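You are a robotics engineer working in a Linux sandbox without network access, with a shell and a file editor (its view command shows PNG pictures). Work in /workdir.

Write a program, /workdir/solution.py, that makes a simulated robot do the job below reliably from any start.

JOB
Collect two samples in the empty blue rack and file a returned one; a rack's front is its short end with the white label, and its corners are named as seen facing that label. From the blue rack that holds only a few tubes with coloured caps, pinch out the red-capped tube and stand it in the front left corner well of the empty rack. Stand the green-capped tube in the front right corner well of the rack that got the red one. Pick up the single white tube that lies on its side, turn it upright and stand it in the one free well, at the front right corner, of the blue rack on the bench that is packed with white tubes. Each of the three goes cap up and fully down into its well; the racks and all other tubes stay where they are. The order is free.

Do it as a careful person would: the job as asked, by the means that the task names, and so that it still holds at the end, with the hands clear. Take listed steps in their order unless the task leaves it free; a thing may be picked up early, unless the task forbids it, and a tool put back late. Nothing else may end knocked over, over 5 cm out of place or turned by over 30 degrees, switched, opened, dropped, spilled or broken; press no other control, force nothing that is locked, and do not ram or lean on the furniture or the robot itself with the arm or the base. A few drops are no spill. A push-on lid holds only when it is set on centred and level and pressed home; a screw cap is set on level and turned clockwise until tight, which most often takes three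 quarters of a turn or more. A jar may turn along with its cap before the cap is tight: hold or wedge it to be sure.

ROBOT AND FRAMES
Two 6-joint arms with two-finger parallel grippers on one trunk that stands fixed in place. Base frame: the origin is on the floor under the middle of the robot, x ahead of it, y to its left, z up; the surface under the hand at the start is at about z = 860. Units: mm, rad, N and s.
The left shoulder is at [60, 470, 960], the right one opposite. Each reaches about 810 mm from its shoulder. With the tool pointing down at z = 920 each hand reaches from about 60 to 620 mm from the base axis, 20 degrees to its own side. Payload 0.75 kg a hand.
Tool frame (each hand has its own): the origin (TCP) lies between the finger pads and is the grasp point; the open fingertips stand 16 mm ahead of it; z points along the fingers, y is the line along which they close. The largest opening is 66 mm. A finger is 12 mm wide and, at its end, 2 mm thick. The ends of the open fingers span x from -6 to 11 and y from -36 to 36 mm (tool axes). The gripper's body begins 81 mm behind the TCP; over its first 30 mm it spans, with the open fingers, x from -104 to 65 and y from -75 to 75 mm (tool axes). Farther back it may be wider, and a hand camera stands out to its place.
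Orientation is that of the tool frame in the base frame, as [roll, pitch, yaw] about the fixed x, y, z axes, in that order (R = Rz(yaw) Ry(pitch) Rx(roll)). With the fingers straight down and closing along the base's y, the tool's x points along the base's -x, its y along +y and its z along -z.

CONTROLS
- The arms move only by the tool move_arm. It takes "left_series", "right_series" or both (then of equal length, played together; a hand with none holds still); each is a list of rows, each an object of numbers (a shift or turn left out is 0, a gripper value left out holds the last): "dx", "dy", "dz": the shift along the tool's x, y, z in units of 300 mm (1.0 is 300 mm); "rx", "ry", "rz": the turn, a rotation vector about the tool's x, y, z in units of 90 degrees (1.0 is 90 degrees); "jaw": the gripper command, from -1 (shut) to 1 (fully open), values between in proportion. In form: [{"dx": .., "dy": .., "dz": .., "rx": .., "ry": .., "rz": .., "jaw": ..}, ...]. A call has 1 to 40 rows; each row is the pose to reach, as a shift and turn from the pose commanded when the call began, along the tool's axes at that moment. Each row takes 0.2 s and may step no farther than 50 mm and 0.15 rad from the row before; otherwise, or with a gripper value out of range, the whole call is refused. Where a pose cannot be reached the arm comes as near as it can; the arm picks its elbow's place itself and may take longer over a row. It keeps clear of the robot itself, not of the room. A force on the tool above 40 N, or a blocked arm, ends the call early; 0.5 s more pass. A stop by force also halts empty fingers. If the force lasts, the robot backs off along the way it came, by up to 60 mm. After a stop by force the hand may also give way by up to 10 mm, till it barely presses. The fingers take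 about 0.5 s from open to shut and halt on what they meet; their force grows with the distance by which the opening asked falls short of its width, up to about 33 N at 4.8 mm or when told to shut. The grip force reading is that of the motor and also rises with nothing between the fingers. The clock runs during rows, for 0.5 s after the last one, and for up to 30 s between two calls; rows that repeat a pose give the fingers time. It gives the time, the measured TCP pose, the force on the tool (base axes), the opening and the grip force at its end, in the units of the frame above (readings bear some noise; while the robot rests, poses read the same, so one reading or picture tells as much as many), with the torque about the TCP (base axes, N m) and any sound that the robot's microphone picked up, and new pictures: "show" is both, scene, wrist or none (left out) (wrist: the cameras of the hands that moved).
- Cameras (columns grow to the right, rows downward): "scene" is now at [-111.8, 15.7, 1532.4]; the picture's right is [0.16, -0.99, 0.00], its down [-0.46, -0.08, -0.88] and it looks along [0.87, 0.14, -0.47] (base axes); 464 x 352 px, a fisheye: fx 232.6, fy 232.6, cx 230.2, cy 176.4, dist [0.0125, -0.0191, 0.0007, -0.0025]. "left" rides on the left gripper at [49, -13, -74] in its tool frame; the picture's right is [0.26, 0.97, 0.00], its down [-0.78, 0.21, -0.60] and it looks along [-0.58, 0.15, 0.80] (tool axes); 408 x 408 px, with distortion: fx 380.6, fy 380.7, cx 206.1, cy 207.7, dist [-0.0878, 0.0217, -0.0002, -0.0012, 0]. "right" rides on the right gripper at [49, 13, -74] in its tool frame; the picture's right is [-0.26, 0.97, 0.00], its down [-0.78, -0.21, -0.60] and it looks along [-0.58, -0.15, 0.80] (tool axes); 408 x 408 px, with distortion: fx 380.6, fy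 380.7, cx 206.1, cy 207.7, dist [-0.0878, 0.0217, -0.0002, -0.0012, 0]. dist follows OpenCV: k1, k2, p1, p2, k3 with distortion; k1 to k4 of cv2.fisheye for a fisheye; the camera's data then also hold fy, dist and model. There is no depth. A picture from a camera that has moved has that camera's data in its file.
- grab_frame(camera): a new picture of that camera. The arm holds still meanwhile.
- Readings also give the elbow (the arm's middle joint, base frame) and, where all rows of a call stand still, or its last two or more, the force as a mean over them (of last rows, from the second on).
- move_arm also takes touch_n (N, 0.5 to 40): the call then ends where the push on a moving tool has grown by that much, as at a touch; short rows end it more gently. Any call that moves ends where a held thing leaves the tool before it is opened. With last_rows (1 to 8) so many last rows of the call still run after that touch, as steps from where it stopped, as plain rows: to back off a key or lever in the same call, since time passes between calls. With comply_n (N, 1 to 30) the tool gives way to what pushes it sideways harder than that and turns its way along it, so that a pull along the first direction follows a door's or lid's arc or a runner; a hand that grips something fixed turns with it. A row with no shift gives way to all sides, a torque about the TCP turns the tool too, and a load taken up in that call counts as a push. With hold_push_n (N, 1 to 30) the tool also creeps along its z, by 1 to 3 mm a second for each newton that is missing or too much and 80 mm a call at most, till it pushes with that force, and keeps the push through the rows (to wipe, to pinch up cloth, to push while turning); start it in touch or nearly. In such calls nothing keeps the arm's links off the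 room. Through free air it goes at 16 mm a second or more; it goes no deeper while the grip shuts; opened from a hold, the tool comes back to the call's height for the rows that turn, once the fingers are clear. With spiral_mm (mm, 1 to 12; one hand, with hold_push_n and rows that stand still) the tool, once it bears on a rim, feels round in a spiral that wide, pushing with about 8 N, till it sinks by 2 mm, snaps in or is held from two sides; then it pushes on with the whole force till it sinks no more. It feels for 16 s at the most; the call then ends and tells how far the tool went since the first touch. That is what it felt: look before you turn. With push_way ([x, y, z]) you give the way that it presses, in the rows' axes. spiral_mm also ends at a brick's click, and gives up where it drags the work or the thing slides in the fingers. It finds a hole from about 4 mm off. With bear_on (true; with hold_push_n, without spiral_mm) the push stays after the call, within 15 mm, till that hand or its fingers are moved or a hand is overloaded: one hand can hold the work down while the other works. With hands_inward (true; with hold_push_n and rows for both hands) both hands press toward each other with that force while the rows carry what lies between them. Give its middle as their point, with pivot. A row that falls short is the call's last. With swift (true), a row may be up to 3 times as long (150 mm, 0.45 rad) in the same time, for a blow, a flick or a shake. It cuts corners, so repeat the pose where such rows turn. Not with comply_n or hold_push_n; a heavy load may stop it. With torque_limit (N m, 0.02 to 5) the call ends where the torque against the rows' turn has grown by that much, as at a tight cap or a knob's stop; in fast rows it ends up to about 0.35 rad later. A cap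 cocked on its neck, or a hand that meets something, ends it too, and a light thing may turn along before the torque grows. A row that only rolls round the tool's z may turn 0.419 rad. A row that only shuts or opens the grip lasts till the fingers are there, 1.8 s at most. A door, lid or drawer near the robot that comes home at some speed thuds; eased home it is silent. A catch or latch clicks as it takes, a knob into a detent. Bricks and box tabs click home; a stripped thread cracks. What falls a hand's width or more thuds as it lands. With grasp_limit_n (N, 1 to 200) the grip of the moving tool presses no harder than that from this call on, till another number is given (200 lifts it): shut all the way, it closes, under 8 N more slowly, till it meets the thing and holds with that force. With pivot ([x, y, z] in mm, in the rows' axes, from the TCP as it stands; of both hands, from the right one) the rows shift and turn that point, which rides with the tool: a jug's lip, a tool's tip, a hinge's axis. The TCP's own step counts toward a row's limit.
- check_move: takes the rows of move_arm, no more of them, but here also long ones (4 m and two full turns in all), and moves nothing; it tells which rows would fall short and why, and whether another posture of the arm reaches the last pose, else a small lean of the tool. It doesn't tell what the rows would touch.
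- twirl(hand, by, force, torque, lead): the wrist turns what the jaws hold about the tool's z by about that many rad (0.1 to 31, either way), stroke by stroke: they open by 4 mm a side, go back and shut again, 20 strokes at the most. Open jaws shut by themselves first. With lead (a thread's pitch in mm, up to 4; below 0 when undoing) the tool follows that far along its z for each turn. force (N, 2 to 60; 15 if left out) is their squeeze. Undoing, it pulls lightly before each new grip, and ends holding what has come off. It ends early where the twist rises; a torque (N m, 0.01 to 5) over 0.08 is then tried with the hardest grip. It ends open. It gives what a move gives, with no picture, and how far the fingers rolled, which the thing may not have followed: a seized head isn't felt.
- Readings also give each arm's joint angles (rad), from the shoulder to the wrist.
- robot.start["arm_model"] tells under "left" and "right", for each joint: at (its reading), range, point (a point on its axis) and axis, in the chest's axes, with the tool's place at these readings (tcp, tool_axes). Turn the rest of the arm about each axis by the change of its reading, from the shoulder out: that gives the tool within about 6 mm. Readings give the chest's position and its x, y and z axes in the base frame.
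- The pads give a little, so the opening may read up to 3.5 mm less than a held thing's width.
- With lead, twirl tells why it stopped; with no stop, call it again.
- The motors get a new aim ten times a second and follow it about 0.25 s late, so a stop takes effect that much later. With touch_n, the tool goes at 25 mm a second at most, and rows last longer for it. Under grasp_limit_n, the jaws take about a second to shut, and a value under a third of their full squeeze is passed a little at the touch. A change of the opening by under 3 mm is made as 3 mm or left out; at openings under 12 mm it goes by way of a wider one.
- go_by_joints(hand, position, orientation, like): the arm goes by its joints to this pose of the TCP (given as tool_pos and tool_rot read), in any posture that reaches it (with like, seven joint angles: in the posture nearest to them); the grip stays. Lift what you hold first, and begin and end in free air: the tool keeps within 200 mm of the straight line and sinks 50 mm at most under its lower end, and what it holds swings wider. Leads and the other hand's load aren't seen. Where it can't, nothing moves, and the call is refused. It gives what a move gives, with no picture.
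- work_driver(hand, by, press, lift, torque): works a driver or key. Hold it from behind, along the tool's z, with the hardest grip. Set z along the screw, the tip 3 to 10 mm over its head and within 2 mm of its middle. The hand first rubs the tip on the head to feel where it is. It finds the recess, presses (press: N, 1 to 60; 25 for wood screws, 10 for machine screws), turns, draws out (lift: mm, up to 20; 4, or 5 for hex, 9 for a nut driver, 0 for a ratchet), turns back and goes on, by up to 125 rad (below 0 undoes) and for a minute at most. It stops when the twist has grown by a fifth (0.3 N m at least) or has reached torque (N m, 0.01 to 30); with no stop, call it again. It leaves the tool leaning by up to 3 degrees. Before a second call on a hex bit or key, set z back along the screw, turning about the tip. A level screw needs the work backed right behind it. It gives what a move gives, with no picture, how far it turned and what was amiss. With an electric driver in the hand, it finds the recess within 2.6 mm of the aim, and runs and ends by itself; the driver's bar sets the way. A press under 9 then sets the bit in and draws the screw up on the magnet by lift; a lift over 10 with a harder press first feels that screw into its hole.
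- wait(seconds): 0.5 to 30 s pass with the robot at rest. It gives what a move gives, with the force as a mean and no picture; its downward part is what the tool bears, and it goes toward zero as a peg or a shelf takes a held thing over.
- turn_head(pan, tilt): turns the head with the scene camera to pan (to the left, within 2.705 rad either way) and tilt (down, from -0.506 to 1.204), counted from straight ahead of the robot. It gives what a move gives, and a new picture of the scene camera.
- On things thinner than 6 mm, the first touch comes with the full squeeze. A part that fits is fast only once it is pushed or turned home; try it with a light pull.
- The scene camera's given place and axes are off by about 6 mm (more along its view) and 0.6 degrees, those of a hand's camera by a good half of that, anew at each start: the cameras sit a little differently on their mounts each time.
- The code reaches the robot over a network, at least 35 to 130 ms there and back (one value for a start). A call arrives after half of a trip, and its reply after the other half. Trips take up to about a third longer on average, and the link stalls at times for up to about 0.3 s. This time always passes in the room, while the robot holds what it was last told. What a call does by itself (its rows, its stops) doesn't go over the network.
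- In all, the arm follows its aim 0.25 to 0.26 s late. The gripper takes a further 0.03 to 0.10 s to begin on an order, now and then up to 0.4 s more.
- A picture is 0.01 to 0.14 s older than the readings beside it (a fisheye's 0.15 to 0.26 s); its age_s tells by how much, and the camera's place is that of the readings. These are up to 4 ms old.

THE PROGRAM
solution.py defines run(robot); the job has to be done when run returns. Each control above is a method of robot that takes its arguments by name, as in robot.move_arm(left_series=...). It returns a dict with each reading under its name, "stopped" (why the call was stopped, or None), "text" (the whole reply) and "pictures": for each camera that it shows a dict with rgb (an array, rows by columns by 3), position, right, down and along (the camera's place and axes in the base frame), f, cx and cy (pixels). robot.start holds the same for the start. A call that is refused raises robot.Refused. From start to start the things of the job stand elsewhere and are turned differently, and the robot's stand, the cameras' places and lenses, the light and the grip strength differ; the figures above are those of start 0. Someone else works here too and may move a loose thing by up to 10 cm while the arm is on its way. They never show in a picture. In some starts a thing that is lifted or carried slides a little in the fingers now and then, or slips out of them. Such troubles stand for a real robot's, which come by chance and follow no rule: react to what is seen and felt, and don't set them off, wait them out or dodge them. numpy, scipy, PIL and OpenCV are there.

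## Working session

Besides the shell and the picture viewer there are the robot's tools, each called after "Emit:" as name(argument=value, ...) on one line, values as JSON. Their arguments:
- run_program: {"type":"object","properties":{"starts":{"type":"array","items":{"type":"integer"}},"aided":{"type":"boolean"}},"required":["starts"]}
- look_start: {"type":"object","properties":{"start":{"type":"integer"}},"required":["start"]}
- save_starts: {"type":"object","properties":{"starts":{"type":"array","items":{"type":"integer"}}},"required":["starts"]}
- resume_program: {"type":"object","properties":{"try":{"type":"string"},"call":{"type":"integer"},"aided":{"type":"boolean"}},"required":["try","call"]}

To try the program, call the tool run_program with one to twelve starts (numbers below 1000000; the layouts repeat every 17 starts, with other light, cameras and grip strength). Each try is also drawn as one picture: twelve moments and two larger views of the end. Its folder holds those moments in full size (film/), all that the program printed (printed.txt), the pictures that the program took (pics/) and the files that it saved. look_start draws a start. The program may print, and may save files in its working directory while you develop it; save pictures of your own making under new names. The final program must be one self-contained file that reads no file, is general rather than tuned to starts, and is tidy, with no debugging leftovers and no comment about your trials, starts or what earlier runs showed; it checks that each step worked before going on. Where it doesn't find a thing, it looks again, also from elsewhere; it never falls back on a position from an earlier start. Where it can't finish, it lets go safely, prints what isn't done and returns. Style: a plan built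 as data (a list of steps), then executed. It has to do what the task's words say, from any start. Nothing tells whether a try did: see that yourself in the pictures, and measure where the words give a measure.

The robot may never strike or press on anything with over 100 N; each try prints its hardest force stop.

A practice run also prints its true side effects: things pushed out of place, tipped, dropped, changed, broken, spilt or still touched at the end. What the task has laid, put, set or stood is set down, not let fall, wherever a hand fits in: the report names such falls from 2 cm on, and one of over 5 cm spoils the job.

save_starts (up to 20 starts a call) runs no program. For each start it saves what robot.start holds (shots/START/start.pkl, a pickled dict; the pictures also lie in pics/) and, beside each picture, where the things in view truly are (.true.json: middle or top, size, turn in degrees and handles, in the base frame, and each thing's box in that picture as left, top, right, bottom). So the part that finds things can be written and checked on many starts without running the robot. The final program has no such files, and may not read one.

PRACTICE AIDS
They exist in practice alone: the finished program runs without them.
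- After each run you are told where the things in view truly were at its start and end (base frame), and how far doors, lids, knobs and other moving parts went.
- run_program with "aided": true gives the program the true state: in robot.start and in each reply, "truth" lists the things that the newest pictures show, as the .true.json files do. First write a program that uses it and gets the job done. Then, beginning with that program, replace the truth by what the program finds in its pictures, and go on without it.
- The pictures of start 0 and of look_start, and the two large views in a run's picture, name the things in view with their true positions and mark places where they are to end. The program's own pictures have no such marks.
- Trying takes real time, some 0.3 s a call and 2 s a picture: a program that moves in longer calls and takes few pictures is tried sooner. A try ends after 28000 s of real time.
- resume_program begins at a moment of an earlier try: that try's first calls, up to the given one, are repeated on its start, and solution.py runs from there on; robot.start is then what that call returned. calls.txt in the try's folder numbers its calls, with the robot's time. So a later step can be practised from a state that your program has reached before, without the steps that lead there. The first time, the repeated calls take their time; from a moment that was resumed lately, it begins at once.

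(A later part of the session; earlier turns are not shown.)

```bash
cd /workdir; cat src/f_hands.py src/g_job.py
```

```text
# ---------------------------------------------------------------- handling tubes

CAP_GRIP, BODY_GRIP = TUBE_LENGTH - 9, 13.0
LEANS_ALONG = np.arange(-3, 6) * 0.13
AZIMUTHS = np.arange(36) * np.pi / 18
PINCH_BALLS = np.array([(x, side * (PINCH_OPENING / 2 + y), z, radius) for side in (-1, 1)
                        for x, y, z, radius in ((4, 1, 12, 5), (3, 3, 2, 8), (1, 5, -10, 12))])


def hold(lean, height):
    """A tube's pose in the tool frame if leaning fingers have taken it from above, with their tips at this height on it."""
    return inverse(placed(leaning(0, lean), FINGERTIP, UP * height))


class Crew(Scout):
    """Picks tubes up, passes them from hand to hand and stands them in wells."""

    def crowding(self, tool, rack, well):
        """How near the open fingers come to the other tubes of a rack."""
        caps = [(*carry(self.map.frame(rack), well_centre(each, CAP_Z - 4)), 5.0) for each in rack.caps if each != well]
        fingers = np.c_[carry(tool, PINCH_BALLS[:, :3]), PINCH_BALLS[:, 3]]
        return shortfall(gap(fingers, np.array(caps)), 3, 2) if caps else 0.0

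    def standing_pose(self, arm, held, rack, well):
        """The best tool pose for a tube that is held like this and stands in a well, and its cost."""
        foot = carry(self.map.frame(rack), well_centre(well, -WELL_DEPTH))
        tools = [level(*foot, yaw) @ inverse(held) for yaw in AZIMUTHS]
        inward = unit(self.centre(rack) - foot)
        costs = [arm.strain(tool) + arm.strain(shifted(tool, UP * 60)) + self.crowding(tool, rack, well)
                 + 0.3 * (1 + tool[:3, 0] @ inward) for tool in tools]
        return min(costs), tools[int(np.argmin(costs))]

    def best_hold(self, arm, *places):
        """The hold by the cap that best suits all these wells, each given with its rack, and its cost."""
        cost, lean = min((sum(self.standing_pose(arm, hold(lean, CAP_GRIP), *place)[0] for place in places)
                          + 2 * (lean - 0.2) ** 2, lean) for lean in LEANS[1:])
        return cost, hold(lean, CAP_GRIP)

    def vantage(self, rack, well, tool):
        """A point at travel height from which a hand that is turned like this sees much of the rack."""
        ahead = toward(heading(-tool[:3, 0]))
        centre, point = self.centre(rack), carry(self.map.frame(rack), well_centre(well))
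        point = point - 20 * ahead if rack.packed or (centre - point) @ ahead > 25 else centre - 35 * ahead
        return point + UP * (TRAVEL_Z - RACK_Z)

    # ------------------------------------------------------------ picking up

    def pick_standing(self, colour, rack, well, goal):
        """Pinches a tube out of its well, with a grip that also suits the well it is to go to."""
        holds = {arm: self.best_hold(arm, (rack, well), goal) for arm in self.arms}
        arm = min(holds, key=lambda arm: holds[arm][0])
        rotation = self.standing_pose(arm, holds[arm][1], rack, well)[1][:3, :3]
        self.go(arm, placed(rotation, FINGERTIP, self.vantage(rack, well, rotation) + UP * 15), PINCH_OPENING)
        far, frame = self.track(arm, rack, self.map.frame(rack))
        if not far.marks:
            raise Trouble("the rack is not where it was", rack)
        arm.poise(placed(rotation, FINGERTIP, carry(frame, well_centre(well, CAP_Z + 26))))
        arm.descend(FINGERTIP, carry(frame, well_centre(well, CAP_Z)), (19, 13))
        near, frame = self.track(arm, rack, frame)
        names = [cap_colour(sighting, well) for sighting in (far, near)]
        if colour not in names and (any(names) or whole_wells_off(far, rack.packed)):
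            raise Trouble(f"the {colour} cap is not where it was", rack)
        if not arm.descend(FINGERTIP, carry(frame, well_centre(well, CAP_Z)), (7, 2, -4, CAP_GRIP - TUBE_LENGTH)):
            raise Trouble("the fingers met something on their way down", rack)
        if not arm.grip(frame @ pose(None, well_centre(well, -WELL_DEPTH))):
            raise Trouble("the fingers did not close on the tube", rack)
        del rack.caps[well]
        self.map.loosen(rack.slot, [1, 1, 0.02])
        self.draw_out(arm)

    def draw_out(self, arm):
        """Lifts the held tube straight up until it is clear of its well, and then on to travel height."""
        foot = carry(arm.tool(), arm.held[:3, 3])
        for height in np.arange(foot[2] + 8, RACK_Z + 8, 8):
            arm.creep(arm.held[:3, 3], np.r_[foot[:2], height])
        self.rise(arm)

    def lying_pose(self, arm, tube):
        """The best tool pose for taking a lying tube by its lower body, and its cost.
        Fingers that close at a twist to the tube swing it into line, for which it needs room."""
        options, point = [], on_axis(tube, BODY_GRIP)
        for half_turn, twist, lean, bank in product((0, np.pi), (-0.45, 0, 0.45), LEANS_ALONG, np.linspace(-0.3, 0.3, 5)):
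            azimuth = heading(tube[:3, 2]) + twist
            depth = 2.6 - 4 * abs(lean) - abs(bank) * PINCH_OPENING / 4
            tool = placed(leaning(azimuth, lean) @ turn([bank, 0, half_turn]), FINGERTIP, point - UP * depth)
            balls = [*zip(carry(tool, PINCH_BALLS[:, :3]), PINCH_BALLS[:, 3])]
            if twist:
                balls += [(point + (height - BODY_GRIP) * toward(azimuth), 10) for height in WHOLE]
            room = min(self.map.clearance(centre) - radius for centre, radius in balls)
            options.append((arm.strain(tool) + 0.3 * half_turn + 4 * twist ** 2 + 3 * (lean - 0.13) ** 2 + 20 * bank ** 2
                            + (shortfall(room, 1, 3) if tube[2, 3] < RACK_Z else 0), tool))
        return min(options, key=lambda option: option[0])

    def pinch_lying(self, arm, tube, confirmed):
        """Shuts the fingers on a lying tube's lower body, with their tips just above or lightly on what it lies on.
        If its place is confirmed, it need not show clearly from close by, where glare can hide it."""
        _, tool = self.lying_pose(arm, tube)
        self.go(arm, shifted(tool, UP * (TRAVEL_Z + 15 - carry(tool, FINGERTIP)[2])), PINCH_OPENING)
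        arm.sweep(shifted(tool, UP * 45))
        for heights in ((37, 29, 22), (16, 11, 6)):
            picture = arm.picture()
            moved, quality = measure_lying(View(picture, arm.camera(picture), WHOLE), tube, 3.0)
            if quality <= 0.5 and not confirmed:
                raise Trouble("the lying tube is not where it was")
            tool, tube = shifted(tool, on_axis(moved, BODY_GRIP) - on_axis(tube, BODY_GRIP)), moved
            if not arm.descend(FINGERTIP, carry(tool, FINGERTIP), heights):
                raise Trouble("the fingers met something on their way down")
        arm.descend(FINGERTIP, carry(tool, FINGERTIP), (2.5, 0))
        if not arm.grip(tube):
            raise Trouble("the fingers did not close on the tube")

    def pick_lying(self, arm, tube, confirmed):
        """Lifts a lying tube by its lower body. That is its narrower end, so a wide grip means trying the other one."""
        self.pinch_lying(arm, tube, confirmed)
        widest = LOWER_BODY_WIDTH
        while arm.opening > widest:
            widest, gripped = arm.opening, arm.tool() @ arm.held
            tube = lying_frame([*middle_of(gripped)[:2], tube[2, 3]], heading(-gripped[:3, 2]))
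            arm.release()
            self.pinch_lying(arm, tube, True)
        self.rise(arm)

    def lay_down(self, arm):
        """Lays the held tube on a free spot of the bench beside the racks. Held by its cap, it is set down aslant."""
        front = min(self.centre(rack)[0] for rack in self.map.racks)
        spots = [np.array([front + x, y, BENCH_Z]) for x in range(0, 121, 20) for y in range(-300, 301, 20)]
        spot = min(spots, key=lambda spot: abs(apart(arm.chain.shoulder, spot) - 400) / 50 + abs(spot[1]) / 200
                   + shortfall(self.map.clearance(spot), 70, 10))
        tilt, point = (0.7, arm.held[:3, 3]) if arm.holds_cap() else (np.pi / 2, on_axis(arm.held, BODY_GRIP))
        tools = [placed(turn(UP * yaw) @ turn([0, tilt, 0]) @ turn(UP * roll) @ arm.held[:3, :3].T, point, spot + UP * 3)
                 for yaw, roll in product(AZIMUTHS[::3], AZIMUTHS)]
        tool = min(tools, key=lambda tool: arm.strain(tool) + 30 * tool[2, 2])
        self.go(arm, shifted(tool, UP * (TRAVEL_Z - BENCH_Z)))
        arm.sweep(shifted(tool, UP * 30))
        arm.descend(point, spot + UP * 3, (23, 17, 12, 8, 4, 1))
        arm.release()
        self.rise(arm)
        return spot

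    # ------------------------------------------------------------ from hand to hand

    def meeting(self, giver, wanted):
        """Tool poses of both arms in which the other one holds the giver's tube as wanted."""
        taker, start = giver.other, carry(giver.tool(), FINGERTIP)

        def poses(values):
            tube = pose(turn(UP * values[3]) @ turn([0, values[4], 0]), values[:3] * 100)
            return tube @ level(0, 0, 0, values[5]) @ inverse(giver.held), tube @ level(0, 0, 0, values[6]) @ inverse(wanted)

        def cost(values):
            giving, taking = poses(values)
            stand_off = shifted(taking, -taking[:3, 2] * 60)
            bulks = giver.bulk(giving, False), taker.bulk(taking, False)
            lowest = min(values[2] * 100, *((bulk[:, 2] - bulk[:, 3]).min() for bulk in bulks))
            return (giver.strain(giving) + taker.strain(taking) + taker.strain(stand_off) + shortfall(gap(*bulks), 45, 10)
                    + shortfall(lowest, TRAVEL_Z + 10, 10) + shortfall(self.map.clearance(values[:3] * 100), 40, 40)
                    + (np.linalg.norm(values[:3] * 100 - start) / 200) ** 2)

        middle = np.r_[start[0], np.clip(start[1], -130, 130), TRAVEL_Z + 30] / 100
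        seeds = [np.r_[middle, heading(taker.chain.shoulder - middle * 100) + swing, 0.9, rolls]
                 for swing in (-0.4, 0.4) for rolls in product(AZIMUTHS[::6], repeat=2)]
        fits = [minimize(cost, seed, method="BFGS", options=dict(maxiter=25)) for seed in sorted(seeds, key=cost)[:3]]
        best = min(fits, key=lambda fit: fit.fun)
        if best.fun > 15:
            raise Trouble("the hands cannot meet with the tube held like this")
        return poses(best.x)

    def hand_over(self, giver, wanted):
        """The other hand takes the tube by its cap, so that it can hold it upright."""
        taker, (giving, taking) = giver.other, self.meeting(giver, wanted)
        self.park(taker)
        self.go(giver, giving)
        tube = giver.tool() @ giver.held
        taking = shifted(taking, on_axis(tube, CAP_GRIP) - carry(taking, FINGERTIP))
        self.go(taker, shifted(taking, tube[:3, 2] * 110), PINCH_OPENING + 6)
        views = []
        for height, aside in ((42, 25), (42, -25), (26, 0)):
            taker.sweep(shifted(taking, tube[:3, 2] * height + taking[:3, 1] * aside))
            picture = taker.picture()
            views.append(View(picture, inverse(giver.tool()) @ taker.camera(picture), UPPER_PART, 0.8))
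        held, qualities = measure_tube(views, giver.held, BODY_GRIP, (2.2, 2.2, 4, 0.06, 0.09, 0.01))
        if (qualities > 0.65).sum() < 2:
            taker.shift(tube[:3, 2] * 60)
            raise Trouble("the tube was not seen clearly in the other hand")
        for height in (17, 12, 7, 3, 0):
            taker.creep(FINGERTIP, on_axis(giver.tool() @ held, CAP_GRIP + height))
        if not taker.grip(giver.tool() @ held):
            taker.shift(tube[:3, 2] * 60)
            raise Trouble("the other hand did not get hold of the tube")
        giver.release()
        giver.shift(-giver.tool()[:3, 2] * 50)
        self.park(giver)

    # ------------------------------------------------------------ standing a tube in a well

    def post_spotter(self, arm, rack, well, swing):
        """Sets the other hand's camera to watch the well from the side. Gives the rack's frame as that hand sees it."""
        spotter = arm.other
        target = carry(self.map.frame(rack), 0.6 * well_centre(well) + UP * 10)
        across = heading(-arm.tool()[:3, 0]) + np.pi / 2
        bearing = spotter.bearing(target) + 0.6 * wrapped(2 * (across - spotter.bearing(target))) / 2 + swing
        distance = np.clip(apart(spotter.chain.shoulder, target) - 400, 260, 340)
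        sighting = self.sight(spotter, rack, self.look(spotter, target, distance, bearing, 0.4))
        if sighting is None or not rack.front_known:
            raise Trouble("the rack is not where it was", rack)
        return spotter.camera(sighting.picture) @ inverse(sighting.camera)

    def watch(self, arm, rack, frames):
        """A view of the held tube's lower part in the rack's frame. frames holds that frame as each hand last saw it."""
        sighting, frames[arm] = self.track(arm, rack, frames[arm])
        if arm.held is None and (sighting.marks < 20 or whole_wells_off(sighting, rack.packed)):
            raise Trouble("the rack has been moved", rack)
        return View(sighting.picture, sighting.camera, LOWER_PART, 0.25 if sighting.marks else 0.5)

    def gauge(self, arm, rack, frames):
        """The held tube's pose in the tool frame, by its own camera and the spotter's; None unless both see it clearly."""
        views = [self.watch(each, rack, frames) for each in (arm.other, arm)]
        tool = inverse(frames[arm]) @ arm.tool()
        tube, qualities = measure_tube(views, tool @ pinched(arm.held), CAP_GRIP + 2, (1.2, 0.5, 3.5, 0.025, 0.12, 0.01))
        return inverse(tool) @ tube if qualities.min() > 0.57 and qualities.max() > 0.7 else None

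    def line_up(self, arm, rack, well, swing):
        """Brings the held tube upright just over a well, measuring it on the way. Gives the rack's frames."""
        _, tool = self.standing_pose(arm, arm.held, rack, well)
        self.go(arm, placed(tool[:3, :3], arm.held[:3, 3], self.vantage(rack, well, tool)))
        frames = {arm.other: self.post_spotter(arm, rack, well, swing), arm: self.map.frame(rack)}
        first = self.gauge(arm, rack, frames)
        if first is None:
            raise Trouble("the tube was not seen clearly in the fingers")
        arm.held, mouth = first, carry(frames[arm], well_centre(well))
        upright = turn(np.cross(arm.tool()[:3, :3] @ first[:3, 2], frames[arm][:3, 2])) @ arm.tool()[:3, :3]
        arm.poise(placed(upright, first[:3, 3], mouth + UP * (CAP_Z + 22)))
        if not arm.descend(first[:3, 3], mouth, (34, 28, 23) if rack.packed else (34, 28, 23, 17, 12)):
            raise Trouble("the tube met something on its way down")
        second = self.gauge(arm, rack, frames)
        if second is not None:
            arm.held = second
            if np.linalg.norm(second[:3, 3] - first[:3, 3]) > 2.5:
                raise Trouble("the tube has slid in the fingers")
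            arm.held = shifted(second, 0.3 * (first[:3, 3] - second[:3, 3]))
        return frames

    def insert(self, arm, rack, well, swing):
        """Lowers the held tube into a well as far as the fingers can go, and lets go."""
        frames = self.line_up(arm, rack, well, swing)
        foot, mouth = arm.held[:3, 3], carry(frames[arm], well_centre(well))
        self.map.loosen(rack.slot, [1.5, 1.5, 0.03])
        if not arm.descend(foot, mouth, (17, 12) * rack.packed + (8, 5, 2, -2.5, -6)):
            raise Trouble("the tube landed on the well's rim")
        self.watch(arm.other, rack, frames)
        fingers_above_foot = (arm.tool()[:3, :3] @ (FINGERTIP - foot))[2]
        depth = min(WELL_DEPTH - 1.5, fingers_above_foot - 2.5 - CAP_Z * rack.packed)
        arm.descend(foot, mouth, np.linspace(-6, -depth, int(depth / 6) + 1)[1:])
        arm.release()
        self.rise(arm)

    def seating(self, colour, rack, well):
        """How much too high the tube stands in the well; None if no such cap is seen there."""
        target = carry(self.map.frame(rack), 0.5 * well_centre(well))
        arm = self.nearest_arm(target)
        for swing in (0, 0.6, -0.6):
            sighting = self.sight(arm, rack, self.look(arm, target, 200, arm.bearing(target) + swing, 0.0))
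            excess = sighting and cap_excess(sighting, well, colour)
            if excess is not None:
                return excess
        return None

    def press_home(self, rack, well):
        """Pushes a tube that stands too high down with the shut fingertips."""
        arm = self.nearest_arm(carry(self.map.frame(rack), well_centre(well)))
        _, tool = self.standing_pose(arm, hold(0.1, TUBE_LENGTH), rack, well)
        self.go(arm, shifted(tool, UP * 60), 0)
        arm.sweep(shifted(tool, UP * 32))
        _, frame = self.track(arm, rack, self.map.frame(rack))
        arm.descend(FINGERTIP, carry(frame, well_centre(well, CAP_Z)), (25, 19, 14, 10, 7, 4, 1))
        self.rise(arm)


# ---------------------------------------------------------------- the job

ATTEMPTS = 16
TRIES_PER_GRIP = 6
OUT_OF_REACH = 8
SEATED = 1.2


class Job(Crew):
    """The steps of the plan, each with its checks and second tries."""

    def __init__(self, robot):
        super().__init__(robot)
        self.last_seen = {}

    def holder(self):
        return next((arm for arm in self.arms if arm.held is not None), None)

    def destination(self, arm, goal):
        """The goal if this arm reaches it, else a spare well from which the other arm can take the tube on."""
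        return goal if self.best_hold(arm, goal)[0] < OUT_OF_REACH else (self.racks["empty"], SPARE_WELL)

    def fetch(self, colour, goal):
        """Gets the tube with this cap colour into a hand, from wherever it stands or lies."""
        roles = ("source", "empty") if colour != "white" else ("empty",) if colour in self.last_seen else ()
        for looks in (0, 6, 45):
            tube = self.find_lying(colour, self.last_seen.get(colour, BENCH_MIDDLE), looks)
            if tube is not None:
                confirmed = apart(middle_of(tube), self.last_seen.get(colour, BENCH_MIDDLE)) < 5
                self.last_seen[colour] = middle_of(tube)
                costs = {arm: self.lying_pose(arm, tube)[0] + 3 * (self.destination(arm.other, goal) != goal) for arm in self.arms}
                return self.pick_lying(min(costs, key=costs.get), tube, confirmed)
            for rack in (self.racks[role] for role in roles if role in self.racks):
                if looks:
                    self.refind(rack)
                for well, name in rack.caps.items():
                    if name == colour:
                        self.last_seen[colour] = self.centre(rack)
                        return self.pick_standing(colour, rack, well, goal)
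        raise Lost(f"no tube with a {colour} cap was found")

    def deliver(self, colour, goal, swing):
        """Stands the tube that a hand holds in its well, or in a spare one on the way there. Gives that place."""
        arm = self.holder()
        if not arm.holds_cap():
            self.hand_over(arm, self.best_hold(arm.other, self.destination(arm.other, goal))[1])
            arm = arm.other
        rack, well = self.destination(arm, goal)
        self.insert(arm, rack, well, swing)
        self.last_seen[colour] = self.centre(rack)
        if not self.stands(colour, rack, well, True):
            raise Trouble("it does not stand in its well", rack)
        return rack, well

    def stands(self, colour, rack, well, just_released):
        """Whether the tube stands fully down in the well. One that may stand too high is pressed home."""
        excess = self.seating(colour, rack, well)
        if just_released if excess is None else excess > SEATED:
            self.press_home(rack, well)
            excess = self.seating(colour, rack, well)
        if excess is None or excess > SEATED:
            return False
        rack.caps[well] = colour
        return True

    def file_tube(self, colour, role, well):
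        """Sees to it that the tube with this cap colour stands fully down in a well."""
        if role not in self.racks:
            raise Trouble(f"the {role} rack was not found")
        goal, doubtful, tries = (self.racks[role], well), None, 0
        for _ in range(ATTEMPTS):
            try:
                for arm in self.arms:
                    self.rise(arm)
                if doubtful:
                    self.refind(doubtful)
                    doubtful = None
                if self.holder() and tries >= TRIES_PER_GRIP:
                    self.last_seen[colour] = self.lay_down(self.holder())
                if not self.holder():
                    if colour in self.last_seen and self.stands(colour, *goal, False):
                        return
                    self.fetch(colour, goal)
                    tries = 0
                tries += 1
                if self.deliver(colour, goal, (0, 0.4, -0.4)[(tries - 1) % 3]) == goal:
                    return
            except Lost:
                raise
            except Trouble as trouble:
                print(f"The {colour} tube: {trouble}.")
                doubtful = trouble.rack or doubtful
                if isinstance(trouble, Slipped):
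                    self.last_seen[colour] = trouble.place
        raise Trouble("too many attempts failed")

    def clear_hands(self):
        for arm in sorted(self.arms, key=lambda arm: arm.held is None):
            if arm.held is not None:
                self.lay_down(arm)
            self.park(arm)


@dataclass(frozen=True)
class Step:
    title: str
    action: object
    arguments: tuple = ()


SAMPLES = [
    Step("stand the red-capped tube in the empty rack's front left well", Job.file_tube, ("red", "empty", FRONT_LEFT)),
    Step("stand the green-capped tube in the same rack's front right well", Job.file_tube, ("green", "empty", FRONT_RIGHT)),
]

# The samples' steps come twice: the second time they only check, unless something is amiss.
PLAN = [
    Step("calibrate the hand cameras", Job.calibrate),
    Step("find the three racks", Job.find_racks),
    *SAMPLES,
    Step("stand the lying white tube in the packed rack's free well", Job.file_tube, ("white", "packed", FRONT_RIGHT)),
    *SAMPLES,
    Step("take the hands clear", Job.clear_hands),
]


def run(robot):
    job, undone = Job(robot), {}
    for step in PLAN:
        try:
            step.action(job, *step.arguments)
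            undone.pop(step, None)
        except Trouble as trouble:
            undone[step] = trouble
            with suppress(Trouble):
                job.clear_hands()
    for step, trouble in undone.items():
        print(f"Not done: {step.title} ({trouble}).")
    if not undone:
        print("All three tubes stand in their wells.")
```

```bash
cd /workdir; cat dev/drop.py; cat dev/dbg.py; for s in 1 8 9; do echo == $s; cat runs/030_start$s/printed.txt | cut -c1-200 | head -30; done
```

```text
# ===== forced drops (test only)
TIME_CAP=1100
_go=Scout.go; DROP={}
def go(self,arm,tool,opening=None):
    if 'n' not in DROP:
        rng=np.random.default_rng(int(abs(arm.robot.start['left_tool_pos'][0]*1000+arm.robot.start['right_tool_pos'][1]*77)))
        DROP.update(n=int(rng.integers(4)),f=float(rng.choice([0.1,0.5,0.8,1.0])),k=0); print('DROP plan',DROP)
    if arm.held is not None:
        DROP['k']+=1
        if DROP['k']-1==DROP['n']:
            mid=arm.tool(arm.joints+DROP['f']*(arm.joints_for(tool)-arm.joints))
            _go(self,arm,mid); log('DROPPING at',carry(arm.tool(),FINGERTIP)); held=arm.held; arm.held=None
            arm.set_opening(14); arm.set_opening(0); arm.held=held
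            arm.move([arm.command])
    return _go(self,arm,tool,opening)
Scout.go=go


# ===== DEBUG (not part of the final program)
import pickle, time, functools, traceback
np.set_printoptions(suppress=True,precision=1,linewidth=200)
PICS=[]; LOG=[]; DEPTH=[0]; NOW=[0.0]; STACK=[]; TRUTH={}; CALLS=[0]
def log(*a): LOG.append('%6.1f #%d '%(NOW[0],CALLS[0])+'  '*len(STACK)+' '.join(str(x) for x in a))
def brief(x):
    if isinstance(x,Arm): return x.side
    if isinstance(x,Rack): return 'rack%d%s'%((x.slot.start-24)//3,'P'*x.packed)
    if isinstance(x,Picture): return 'pic%d'%x.index
    if isinstance(x,Sighting): return 'S(%s n%d m%.1f)'%(brief(x.picture),x.marks,x.margin)
    if isinstance(x,View): return brief(x.picture)
    if isinstance(x,dict): return '{}'
    if isinstance(x,np.ndarray) and x.shape==(4,4): return 'P(%s z%s)'%(x[:3,3],np.array2string(x[:3,2],precision=2))
    if isinstance(x,(tuple,list)): return '('+','.join(brief(y) for y in x)+')'
    if isinstance(x,(float,np.floating)): return '%.2f'%x
    if isinstance(x,Scout): return ''
    return str(x).replace('\n','')
def spy(owner,name,enter=True,args=True):
    f=getattr(owner,name) if owner else globals()[name]
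    @functools.wraps(f)
    def g(*a,**k):
        head=name+(brief(a) if args else '')
        if enter: log(head); STACK.append(name)
        try: r=f(*a,**k)
        except Exception as e:
            if enter: STACK.pop()
            log(name,'RAISED',repr(e)); raise
        if enter: STACK.pop()
        if r is not None or not enter: log((name if enter else head),'->',brief(r))
        return r
    if owner: setattr(owner,name,g)
    else: globals()[name]=g
for n in 'calibrate study find_racks refind inspect find_lying pick_standing pick_lying lay_down hand_over post_spotter gauge insert deliver seating press_home fetch file_tube clear_hands'.split():
    if hasattr(Job,n): spy(Job,n)
for n in 'sight meeting'.split(): spy(Job,n,False)
spy(None,'fit_mount',False,False); spy(None,'label_vote',False); spy(None,'cap_excess',False)
_picture=Arm.picture
def picture(self):
    p=_picture(self); p.index=len(PICS); d=dict(p.__dict__); d['rgb']=d['rgb'].astype(np.uint8); d.pop('grey')
    PICS.append(dict(tag=(STACK or ['-'])[-1],side=self.side,pic=d,mount=self.mount,tool=self.tool(),held=self.held,traces=[],racks=[],truth=[t for t in TRUTH.get('t',[]) if t['name']!='sample tube'])); return p
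Arm.picture=picture
_measure=measure_tube
def measure_tube(views,guess,*a):
    r=_measure(views,guess,*a)
    for v,q in zip(views,r[1]): PICS[v.picture.index]['traces'].append(dict(camera=v.camera,guess=guess,tube=r[0],span=v.span,slack=v.slack,args=a,quality=q,group=[w.picture.index for w in views]))
    if STACK[-1] in ('gauge','hand_over','pick_lying'):
        d=inverse(guess)@r[0]; log('measure',brief(views),'q',np.array2string(r[1],precision=2),'foot',d[:3,3],'cap',on_axis(d,42)-UP*42)
    return r
_track=track_rack
def track_rack(picture,camera,packed,*a):
    r=_track(picture,camera,packed,*a); PICS[picture.index]['racks'].append(dict(prior=camera,camera=r and r.camera,packed=packed,marks=r and r.marks))
    if (not a or a[0] is not ANYWHERE) and (r is None or np.abs(difference(r.camera,camera,np.zeros(3))[:3]).max()>0.8): log('track_rack',brief(r),r and difference(r.camera,camera,np.zeros(3))*[1,1,1,1e3,1e3,1e3])
    return r
_read=Arm.read
def read(self,reply): self.last=reply; _read(self,reply)
Arm.read=read
_descend=Arm.descend; _sink=Arm.sink; SINK=[]
def sink(self,point,goal,steer):
    r=_sink(self,point,goal,steer); e=(carry(self.tool(),point)-goal)@turn(UP*self.joints[0]); SINK.append('%.0f:%.1f,%.1f,%.1f'%(goal[2]-self.goalz,*e)); return r
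def descend(self,point,goal,heights):
    SINK.clear(); self.goalz=goal[2]; r=None
    try: r=_descend(self,point,goal,heights)
    finally: log('descend',' '.join(SINK),'Fz%.0f'%self.last[self.side+'_wrist_force'][2],'' if r else 'BLOCKED')
    return r
Arm.sink=sink; Arm.descend=descend
_creep=Arm.creep
def creep(self,point,goal,*a):
    r=_creep(self,point,goal,*a); log('creep z%.1f'%goal[2],r,'F',np.round(self.last[self.side+'_wrist_force'])); return r
Arm.creep=creep
_surprise=Map.surprise
def surprise(self,arm,rack,s):
    r=_surprise(self,arm,rack,s); PICS[s.picture.index]['surprise']=r
    if r>3: log('surprise %.1f'%r,arm.side,brief(rack),self.compare(arm,rack,s,self.state)[0]*[1,1,1,1e3,1e3,1e3])
    return r
Map.surprise=surprise
_sweep=Arm.sweep
def sweep(self,*a,**k):
    r=_sweep(self,*a,**k); d=self.reading[:3,3]-self.command[:3,3]
    if np.linalg.norm(d)>25: log('LAG',self.side,d)
    return r
Arm.sweep=sweep
_grip=Arm.grip
def grip(self,tube):
    try: return _grip(self,tube)
    finally: log('grip',self.opening,self.last[self.side+'_gripper_force'],brief(self.held),'joints',np.array2string(self.joints,precision=2))
Arm.grip=grip
PLACES={}
def note_truth(T):
    for t in T:
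        p=np.array(t.get('centre',t.get('top',[0,0,0])),float); n=t['name']
        if n!='sample tube' and ('tube' in n and 'reader' not in n or 'rack' in n):
            if n in PLACES and np.linalg.norm(PLACES[n]-p)>3 and ('rack' in n or p[2]<892 and PLACES[n][2]<892): log('TRUTH',n,PLACES[n],'->',p)
            if n not in PLACES or np.linalg.norm(PLACES[n]-p)>3: PLACES[n]=p
TIME_CAP=700
class TimeUp(Exception): pass
class Proxy:
    def __init__(s,r): s.r=r; s.start=r.start; s.Refused=r.Refused
    def __getattr__(s,n):
        f=getattr(s.r,n)
        def g(*a,**k):
            r=f(*a,**k); CALLS[0]+=1; TRUTH['t']=r.get('truth',[]); note_truth(TRUTH['t']); NOW[0]=r.get('time_s',NOW[0])
            if NOW[0]>TIME_CAP: raise TimeUp()
            if r.get('stopped'): log('STOPPED',r['stopped'],'|',r['text'][:300].replace('\n',' '))
            for line in r.get('text','').split('\n'):
                if 'sound' in line.lower() or 'heard' in line.lower(): log('TEXT',line)
            return r
        return g
_run=run
def run(robot):
    try: _run(Proxy(robot))
    except TimeUp: print("TIME CAP")
    except Exception: LOG.append(traceback.format_exc()); print(traceback.format_exc()[-400:])
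    finally:
        open('log.txt','w').write('\n'.join(LOG)+'\n'); pickle.dump(PICS,open('pics.pkl','wb'))
_minimize=minimize
def minimize(*a,**k):
    r=_minimize(*a,**k)
    if k.get('method')=='BFGS': log('meeting cost %.1f'%r.fun)
    return r
== 1
DROP plan {'n': 0, 'f': 0.5, 'k': 0}
The red tube: it slipped out of the fingers.
The red tube: the fingers met something on their way down.
The red tube: the fingers met something on their way down.
The red tube: the fingers met something on their way down.
The red tube: the fingers met something on their way down.
The red tube: the fingers met something on their way down.
The red tube: the fingers met something on their way down.
The red tube: the fingers met something on their way down.
The red tube: the fingers met something on their way down.
The red tube: the fingers met something on their way down.
The red tube: the fingers met something on their way down.
The red tube: the fingers met something on their way down.
The red tube: the fingers met something on their way down.
The red tube: the tube landed on the well's rim.
TIME CAP
== 8
DROP plan {'n': 1, 'f': 0.1, 'k': 0}
The green tube: it slipped out of the fingers.
TIME CAP
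== 9
DROP plan {'n': 1, 'f': 1.0, 'k': 0}
The green tube: it slipped out of the fingers.
TIME CAP
```

```bash
cd /workdir; ls runs/030_start9 runs/030_start9/film; cat dev/v.py; cat dev/ed.py; wc -l runs/030_start{1,8,9}/log.txt
```

```text
runs/030_start9:
calls.txt
film
film.png
log.txt
pics
pics.pkl
printed.txt
solution.py

runs/030_start9/film:
00_0s.png
01_40s.png
02_82s.png
03_133s.png
04_185s.png
05_259s.png
06_361s.png
07_508s.png
08_666s.png
09_823s.png
10_962s.png
11_1104s.png
# usage: v.py RUN cols scale idx [t]   (t: crops of the traces)
import sys; A=sys.argv[1:]; sys.argv=sys.argv[:1]
exec(open('/workdir/dev/pk.py').read())
def loadrun(run):
    d=glob.glob(f'/workdir/runs/{run}*')[0] if '_' not in run or not os.path.isdir('/workdir/runs/'+run) else '/workdir/runs/'+run
    L=pickle.load(open(d+'/pics.pkl','rb'))
    for l in L: l['p']=unpack(l['pic'])
    return L
def crop(view,tube,size=130):
    px=tube_outline(view,tube)[0].reshape(-1,2); c=px.mean(0); half=max(22,np.abs(px-c).max()*1.3); k=size/2/half
    Mx=np.array([[k,0,size/2-k*c[0]],[0,k,size/2-k*c[1]]]); a=cv2.warpAffine(bgr(view.picture,0.8),Mx,(size,size),flags=cv2.INTER_CUBIC)
    for w in px: cv2.circle(a,tuple(np.round((Mx@[*w,1])*8).astype(int)),5,(0,0,255),-1,cv2.LINE_AA,3)
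    return a[::-1,::-1]
if A:
    L=loadrun(A[0]); ims=[];lab=[]
    for i in eval('np.r_['+A[3].replace('N',str(len(L)))+']'):
        l=L[i]; p=l['p']; a=bgr(p,0.8)
        if len(A)>4:
            for t in l['traces'][-int(A[4]):]:
                ims.append(crop(View(p,t['camera'],t['span']),t['tube'])); lab.append(f"{i} {l['tag'][:4]} {t['quality']:.2f}")
            continue
        for r in l['racks']:
            if r['camera'] is not None: draw_rack(a,p,r['camera'],h=19*r['packed'])
            else: draw_rack(a,p,r['prior'],(255,0,255),h=19*r['packed'])
        for t in l['traces']:
            for q in View(p,t['camera'],t['span']).ends(t['tube']): cv2.circle(a,tuple(np.round(q).astype(int)),2,(0,0,255),-1)
        ims.append(a[::-1,::-1]); lab.append(f"{i} {l['side'][0]} {l['tag']}")
    mont(ims,'/workdir/dev/m.png',int(A[1]),float(A[2]),lab)
def sub(path, old, new, count=1):
    s=open('/workdir/'+path).read(); assert s.count(old)>=1, (path, old); open('/workdir/'+path,'w').write(s.replace(old,new) if count==0 else s.replace(old,new,count))
def between(path, start, end, new):
    s=open('/workdir/'+path).read(); i=s.index(start); j=s.index(end,i) if end else len(s); open('/workdir/'+path,'w').write(s[:i]+new+s[j:])
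A,B,C,D,E,F,G=['src/'+n+'.py' for n in 'a_geom b_vision c_arm d_world e_look f_hands g_job'.split()]
  417 runs/030_start1/log.txt
  277 runs/030_start8/log.txt
  271 runs/030_start9/log.txt
  965 total
```

```bash
cd /workdir; grep -n "DROPPING" -A45 runs/030_start9/log.txt | cut -c1-220; echo; grep -n TRUTH runs/030_start{1,8,9}/log.txt
```

```text
83: 183.1 #107     DROPPING at [324.    5.9 949.6]
84- 186.8 #110   insert RAISED Slipped('it slipped out of the fingers')
85- 186.8 #110 deliver RAISED Slipped('it slipped out of the fingers')
86- 186.8 #110 seating(,green,rack0,(7,0))
87- 190.9 #112   sight(,left,rack0,pic30) -> S(pic30 n71 m8.5)
88- 190.9 #112   cap_excess(S(pic30 n71 m8.5),(7,0),green) -> None
89- 194.3 #114   sight(,left,rack0,pic31) -> S(pic31 n76 m13.0)
90- 194.3 #114   cap_excess(S(pic31 n76 m13.0),(7,0),green) -> None
91- 198.9 #116   sight(,left,rack0,pic32) -> S(pic32 n75 m9.9)
92- 198.9 #116   cap_excess(S(pic32 n75 m9.9),(7,0),green) -> None
93- 198.9 #116 fetch(,green,(rack0,(7,0)))
94- 198.9 #116   find_lying(,green,[323.7   6.5 950.7],0)
95- 198.9 #116   find_lying(,green,[323.7   6.5 950.7],6)
96- 224.2 #127     inspect(,P([406.7 208.3 863.8] z[0. 1. 0.]))
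97- 232.8 #131     inspect -> (P([406.5 249.3 863.8] z[ 0. -1. -0.]),white)
98- 235.8 #133     inspect(,P([542.1  83.  863.8] z[0.87 0.5  0.  ]))
99- 235.8 #133     inspect(,P([538.5  24.  888.8] z[-0.77  0.64  0.  ]))
100- 245.0 #138   refind(,rack2)
101- 245.0 #138     study(,rack2)
102- 249.2 #140       sight(,left,rack2,pic43) -> S(pic43 n70 m12.0)
103- 249.2 #140       label_vote(S(pic43 n70 m12.0)) -> 1.00
104- 252.7 #142       sight(,left,rack2,pic44) -> S(pic44 n72 m11.0)
105- 252.7 #142       label_vote(S(pic44 n72 m11.0)) -> 1.00
106- 260.2 #145       sight(,right,rack2,pic45) -> S(pic45 n70 m8.7)
107- 260.2 #145       label_vote(S(pic45 n70 m8.7)) -> 1.00
108- 263.6 #147       sight(,right,rack2,pic46) -> S(pic46 n67 m7.2)
109- 263.6 #147       label_vote(S(pic46 n67 m7.2)) -> 1.00
110- 263.6 #147     study -> True
111- 263.6 #147   refind(,rack0)
112- 263.6 #147     study(,rack0)
113- 273.0 #150       sight(,left,rack0,pic47) -> S(pic47 n76 m13.0)
114- 273.0 #150       label_vote(S(pic47 n76 m13.0)) -> 1.00
115- 276.8 #152       sight(,left,rack0,pic48) -> S(pic48 n76 m12.7)
116- 276.8 #152       label_vote(S(pic48 n76 m12.7)) -> 0.00
117- 285.5 #155       sight(,right,rack0,pic49) -> S(pic49 n77 m12.5)
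118- 285.5 #155       label_vote(S(pic49 n77 m12.5)) -> 1.00
119- 289.1 #157       sight(,right,rack0,pic50) -> S(pic50 n77 m12.4)
120- 289.1 #157       label_vote(S(pic50 n77 m12.4)) -> 1.00
121- 289.1 #157     study -> True
122- 289.1 #157   find_lying(,green,[323.7   6.5 950.7],45)
123- 302.0 #163     inspect(,P([244.4 225.4 863.8] z[0.17 0.98 0.  ]))
124- 314.7 #169     inspect(,P([319.5  -8.8 863.8] z[0.34 0.94 0.  ]))
125- 328.9 #176     inspect(,P([406.8 208.  863.8] z[0. 1. 0.]))
126- 337.2 #180     inspect -> (P([407.  249.3 863.8] z[ 0. -1.  0.]),white)
127- 348.8 #186     inspect(,P([713.1 319.5 863.8] z[0.94 0.34 0.  ]))
128- 348.8 #186     inspect(,P([676.2 253.  863.8] z[-0.98  0.17  0.  ]))

runs/030_start1/log.txt:47:  98.5 #56     TRUTH red capped tube [470.  32. 881.] -> [470.  31. 889.]
runs/030_start1/log.txt:163: 530.3 #284     TRUTH empty rack well a1 [365.  35. 862.] -> [364.  32. 862.]
runs/030_start1/log.txt:167: 531.1 #285 TRUTH empty tube rack [314.   6. 872.] -> [313.   3. 872.]
runs/030_start1/log.txt:227: 684.7 #368     TRUTH empty rack well h1 [309.  64. 862.] -> [308.  61. 862.]
runs/030_start1/log.txt:277: 802.9 #442     TRUTH empty tube rack [313.   3. 872.] -> [313.   0. 873.]
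runs/030_start1/log.txt:328: 920.8 #517     TRUTH empty rack well a1 [364.  32. 862.] -> [364.  28. 862.]
runs/030_start1/log.txt:329: 921.8 #518     TRUTH empty rack well h1 [308.  61. 862.] -> [309.  58. 862.]
runs/030_start1/log.txt:355: 982.9 #558     TRUTH red capped tube [388.  34. 864.] -> [387.  41. 869.]
runs/030_start1/log.txt:358: 984.7 #559     TRUTH empty rack well a1 [364.  28. 862.] -> [361.  30. 862.]
runs/030_start1/log.txt:359: 984.7 #559     TRUTH empty rack well h1 [309.  58. 862.] -> [305.  58. 862.]
runs/030_start1/log.txt:403:1072.2 #623     TRUTH red capped tube [361.  31. 887.] -> [361.  31. 883.]
runs/030_start8/log.txt:47: 100.1 #57     TRUTH red capped tube [520.  32. 881.] -> [521.  32. 889.]
runs/030_start8/log.txt:64: 131.9 #83     TRUTH red capped tube [385.  51. 888.] -> [385.  51. 882.]
runs/030_start8/log.txt:77: 163.1 #103     TRUTH green capped tube [520. -31. 881.] -> [521. -32. 887.]
runs/030_start9/log.txt:47: 106.9 #57     TRUTH red capped tube [520.  82. 881.] -> [520.  82. 887.]
runs/030_start9/log.txt:64: 144.7 #84     TRUTH red capped tube [333.  66. 888.] -> [334.  66. 882.]
runs/030_start9/log.txt:77: 173.3 #103     TRUTH green capped tube [520.  19. 881.] -> [519.  19. 887.]
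```

View /workdir/runs/030_start9/film.png

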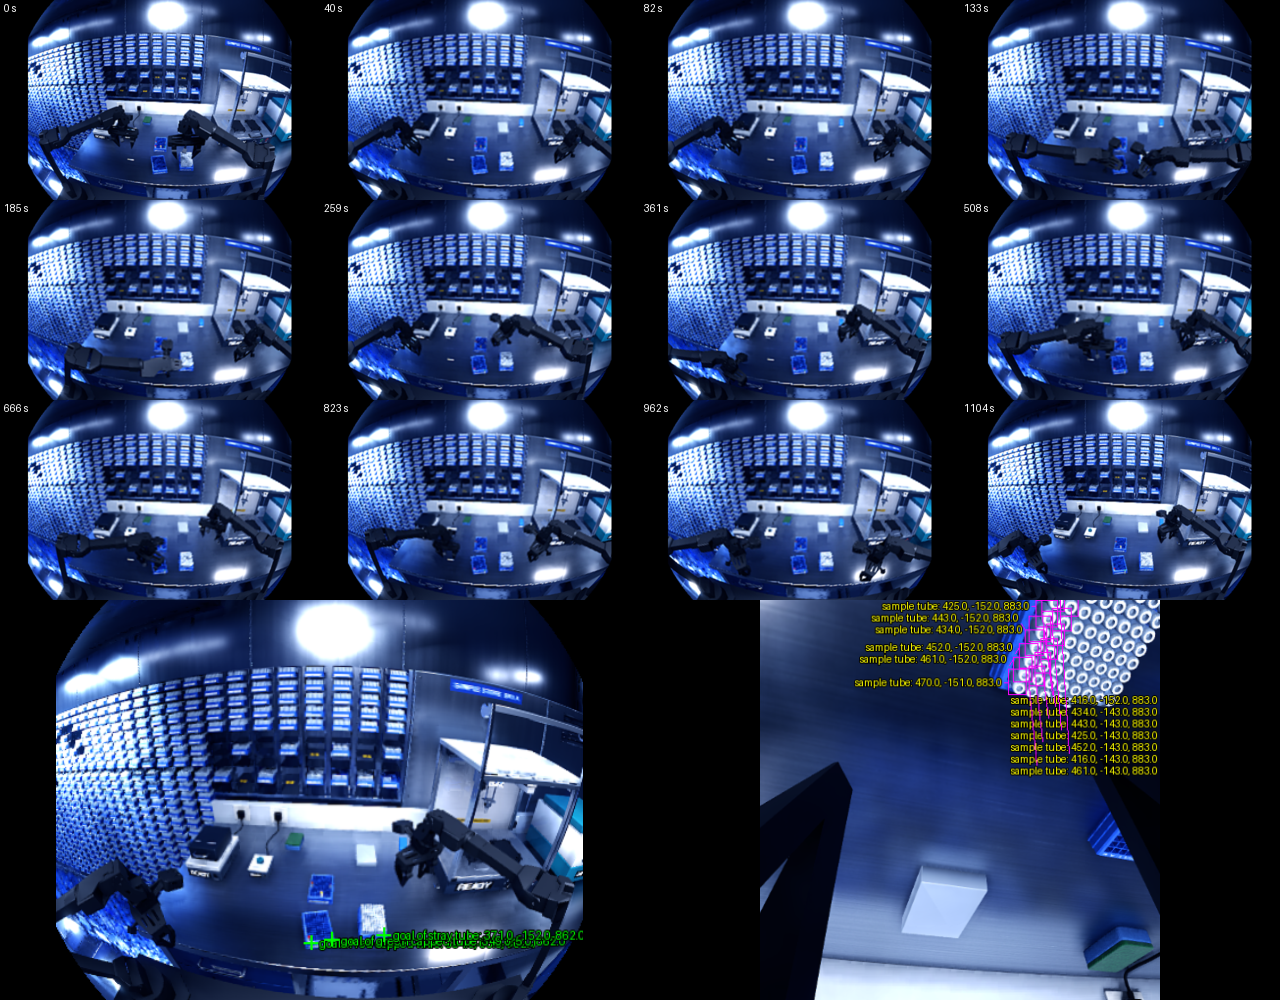

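```bash
cd /workdir; grep -n "DROPPING" -A60 runs/030_start1/log.txt | cut -c1-220; grep -n -E "pick_lying\(|BLOCKED" runs/030_start1/log.txt | cut -c1-220
```

```text
53: 106.5 #60     DROPPING at [417.5  48.  934.6]
54- 109.9 #63   insert RAISED Slipped('it slipped out of the fingers')
55- 109.9 #63 deliver RAISED Slipped('it slipped out of the fingers')
56- 109.9 #63 seating(,red,rack1,(0,0))
57- 112.7 #65   sight(,left,rack1,pic21) -> S(pic21 n69 m9.5)
58- 112.7 #65   cap_excess(S(pic21 n69 m9.5),(0,0),red) -> None
59- 116.0 #67   sight(,left,rack1,pic22) -> S(pic22 n70 m10.0)
60- 116.0 #67   cap_excess(S(pic22 n70 m10.0),(0,0),red) -> None
61- 120.2 #69   sight(,left,rack1,pic23) -> S(pic23 n77 m13.9)
62- 120.2 #69   cap_excess(S(pic23 n77 m13.9),(0,0),red) -> None
63- 120.2 #69 fetch(,red,(rack1,(0,0)))
64- 120.2 #69   find_lying(,red,[417.2  48.3 935.7],0)
65- 120.2 #69   find_lying(,red,[417.2  48.3 935.7],6)
66- 128.2 #72     inspect(,P([388.8   9.6 863.8] z[-0.17  0.98  0.  ]))
67- 148.2 #81     inspect -> (P([381.1  52.2 863.8] z[ 0.15 -0.99  0.  ]),red)
68- 148.2 #81   find_lying -> P([381.1  52.2 863.8] z[ 0.15 -0.99  0.  ])
69- 148.2 #81   pick_lying(,left,P([381.1  52.2 863.8] z[ 0.15 -0.99  0.  ]),False)
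70- 155.7 #85     measure (pic28) q [0.74] foot [0.  0.6 0.7] cap [-0.  -0.6  0.7]
71- 158.9 #88     descend 37:-0.2,0.0,0.5 29:1.1,0.1,-0.4 22:0.3,-0.2,0.2 Fz6 
72- 159.7 #89     measure (pic29) q [0.9] foot [ 0.  -0.3 -1. ] cap [-0.  0. -1.]
73- 161.5 #91     descend 16:1.5,-1.3,3.7 16:1.9,-1.2,3.4 Fz12 BLOCKED
74- 161.5 #91   pick_lying RAISED Trouble('the fingers met something on their way down')
75- 161.5 #91 fetch RAISED Trouble('the fingers met something on their way down')
76- 164.7 #93 seating(,red,rack1,(0,0))
77- 168.5 #95   sight(,left,rack1,pic30) -> S(pic30 n69 m9.5)
78- 168.5 #95   cap_excess(S(pic30 n69 m9.5),(0,0),red) -> None
79- 171.8 #97   sight(,left,rack1,pic31) -> S(pic31 n70 m10.0)
80- 171.8 #97   cap_excess(S(pic31 n70 m10.0),(0,0),red) -> None
81- 176.1 #99   sight(,left,rack1,pic32) -> S(pic32 n77 m14.3)
82- 176.1 #99   cap_excess(S(pic32 n77 m14.3),(0,0),red) -> None
83- 176.1 #99 fetch(,red,(rack1,(0,0)))
84- 176.1 #99   find_lying(,red,[384.2  31.4 863.8],0)
85- 176.1 #99   find_lying(,red,[384.2  31.4 863.8],6)
86- 184.3 #102     inspect(,P([388.9   9.6 863.8] z[-0.17  0.98  0.  ]))
87- 203.8 #111     inspect -> (P([381.   52.8 863.8] z[ 0.15 -0.99 -0.  ]),red)
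88- 203.8 #111   find_lying -> P([381.   52.8 863.8] z[ 0.15 -0.99 -0.  ])
89- 203.8 #111   pick_lying(,left,P([381.   52.8 863.8] z[ 0.15 -0.99 -0.  ]),True)
90- 211.4 #115     measure (pic37) q [0.7] foot [0.  0.2 1.1] cap [-0.  -0.9  1. ]
91- 214.8 #118     descend 37:0.3,0.8,-0.0 29:0.0,0.1,0.3 22:-0.4,-0.2,0.1 Fz6 
92- 215.6 #119     measure (pic38) q [0.92] foot [ 0. -0. -0.] cap [ 0. -0. -0.]
93- 217.4 #121     descend 16:0.8,-0.4,3.2 16:1.2,-0.5,3.0 Fz11 BLOCKED
94- 217.4 #121   pick_lying RAISED Trouble('the fingers met something on their way down')
95- 217.4 #121 fetch RAISED Trouble('the fingers met something on their way down')
96- 220.5 #123 seating(,red,rack1,(0,0))
97- 224.3 #125   sight(,left,rack1,pic39) -> S(pic39 n69 m9.5)
98- 224.3 #125   cap_excess(S(pic39 n69 m9.5),(0,0),red) -> None
99- 227.6 #127   sight(,left,rack1,pic40) -> S(pic40 n70 m10.1)
100- 227.6 #127   cap_excess(S(pic40 n70 m10.1),(0,0),red) -> None
101- 231.9 #129   sight(,left,rack1,pic41) -> S(pic41 n77 m13.9)
102- 231.9 #129   cap_excess(S(pic41 n77 m13.9),(0,0),red) -> None
103- 231.9 #129 fetch(,red,(rack1,(0,0)))
104- 231.9 #129   find_lying(,red,[384.2  32.1 863.8],0)
105- 231.9 #129   find_lying(,red,[384.2  32.1 863.8],6)
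106- 239.8 #132     inspect(,P([388.9   9.1 863.8] z[-0.17  0.98  0.  ]))
107- 259.4 #141     inspect -> (P([381.   53.4 863.8] z[ 0.15 -0.99 -0.  ]),red)
108- 259.4 #141   find_lying -> P([381.   53.4 863.8] z[ 0.15 -0.99 -0.  ])
109- 259.4 #141   pick_lying(,left,P([381.   53.4 863.8] z[ 0.15 -0.99 -0.  ]),True)
110- 267.2 #145     measure (pic46) q [0.72] foot [0.  0.4 1. ] cap [-0.  -0.6  1. ]
111- 270.6 #148     descend 37:0.2,0.5,0.1 29:0.3,0.0,0.1 22:0.1,-0.1,1.2 Fz6 
112- 271.4 #149     measure (pic47) q [0.9] foot [ 0.  -0.4 -0.8] cap [-0.   0.  -0.8]
113- 273.2 #151     descend 16:1.2,-0.5,2.5 16:1.7,-0.5,2.2 Fz11 BLOCKED
69: 148.2 #81   pick_lying(,left,P([381.1  52.2 863.8] z[ 0.15 -0.99  0.  ]),False)
73: 161.5 #91     descend 16:1.5,-1.3,3.7 16:1.9,-1.2,3.4 Fz12 BLOCKED
89: 203.8 #111   pick_lying(,left,P([381.   52.8 863.8] z[ 0.15 -0.99 -0.  ]),True)
93: 217.4 #121     descend 16:0.8,-0.4,3.2 16:1.2,-0.5,3.0 Fz11 BLOCKED
109: 259.4 #141   pick_lying(,left,P([381.   53.4 863.8] z[ 0.15 -0.99 -0.  ]),True)
113: 273.2 #151     descend 16:1.2,-0.5,2.5 16:1.7,-0.5,2.2 Fz11 BLOCKED
134: 390.8 #207   pick_lying(,left,P([380.7  53.4 863.8] z[ 0.15 -0.99  0.  ]),True)
138: 404.0 #218     descend 16:1.0,-0.3,2.8 16:1.5,-0.6,2.6 Fz12 BLOCKED
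159: 515.7 #273   pick_lying(,left,P([381.5  54.3 863.8] z[ 0.15 -0.99  0.  ]),True)
164: 531.1 #284     descend 16:1.0,-0.5,2.7 16:1.4,-0.6,2.3 Fz12 BLOCKED
181: 571.4 #304   pick_lying(,left,P([381.6  54.3 863.8] z[ 0.15 -0.99 -0.  ]),True)
185: 584.7 #314     descend 16:0.9,-0.4,2.2 16:1.1,-0.5,2.0 Fz11 BLOCKED
203: 621.7 #331   pick_lying(,left,P([382.1  54.2 863.8] z[ 0.15 -0.99 -0.  ]),True)
207: 634.5 #341     descend 16:0.4,-0.8,2.2 16:0.6,-0.9,2.1 Fz10 BLOCKED
223: 672.4 #358   pick_lying(,left,P([382.2  54.7 863.8] z[ 0.15 -0.99 -0.  ]),True)
228: 686.6 #369     descend 16:-0.3,-0.9,1.5 11:1.1,-1.1,6.5 11:2.1,-1.4,6.3 Fz19 BLOCKED
250: 732.0 #395   pick_lying(,left,P([381.3  55.7 863.8] z[ 0.15 -0.99 -0.  ]),True)
254: 745.1 #405     descend 16:1.2,-0.4,3.3 16:1.9,-0.6,2.9 Fz14 BLOCKED
273: 789.5 #431   pick_lying(,left,P([381.8  55.1 863.8] z[ 0.16 -0.99 -0.  ]),True)
278: 803.9 #442     descend 16:-0.3,-0.4,1.0 11:1.2,-1.1,5.7 11:2.3,-1.1,5.2 Fz17 BLOCKED
300: 851.8 #472   pick_lying(,left,P([381.8  56.5 863.8] z[ 0.15 -0.99 -0.  ]),True)
304: 864.9 #482     descend 16:0.3,-0.3,2.6 16:0.8,-0.5,2.2 Fz10 BLOCKED
324: 909.5 #508   pick_lying(,left,P([381.2  56.6 863.8] z[ 0.17 -0.98 -0.  ]),True)
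330: 922.6 #518     descend 16:0.4,-1.2,3.2 16:1.4,-1.6,3.1 Fz11 BLOCKED
349: 967.2 #544   pick_lying(,left,P([381.7  56.9 863.8] z[ 0.15 -0.99 -0.  ]),True)
386:1045.8 #598     descend 8:-3.1,2.3,-0.8 5:-3.2,1.0,0.9 2:-2.0,0.1,0.9 -2:-1.3,0.1,1.1 -6:1.3,0.1,4.3 -6:4.3,0.5,4.1 Fz14 BLOCKED
415:1100.3 #638     descend  Fz5 BLOCKED
```

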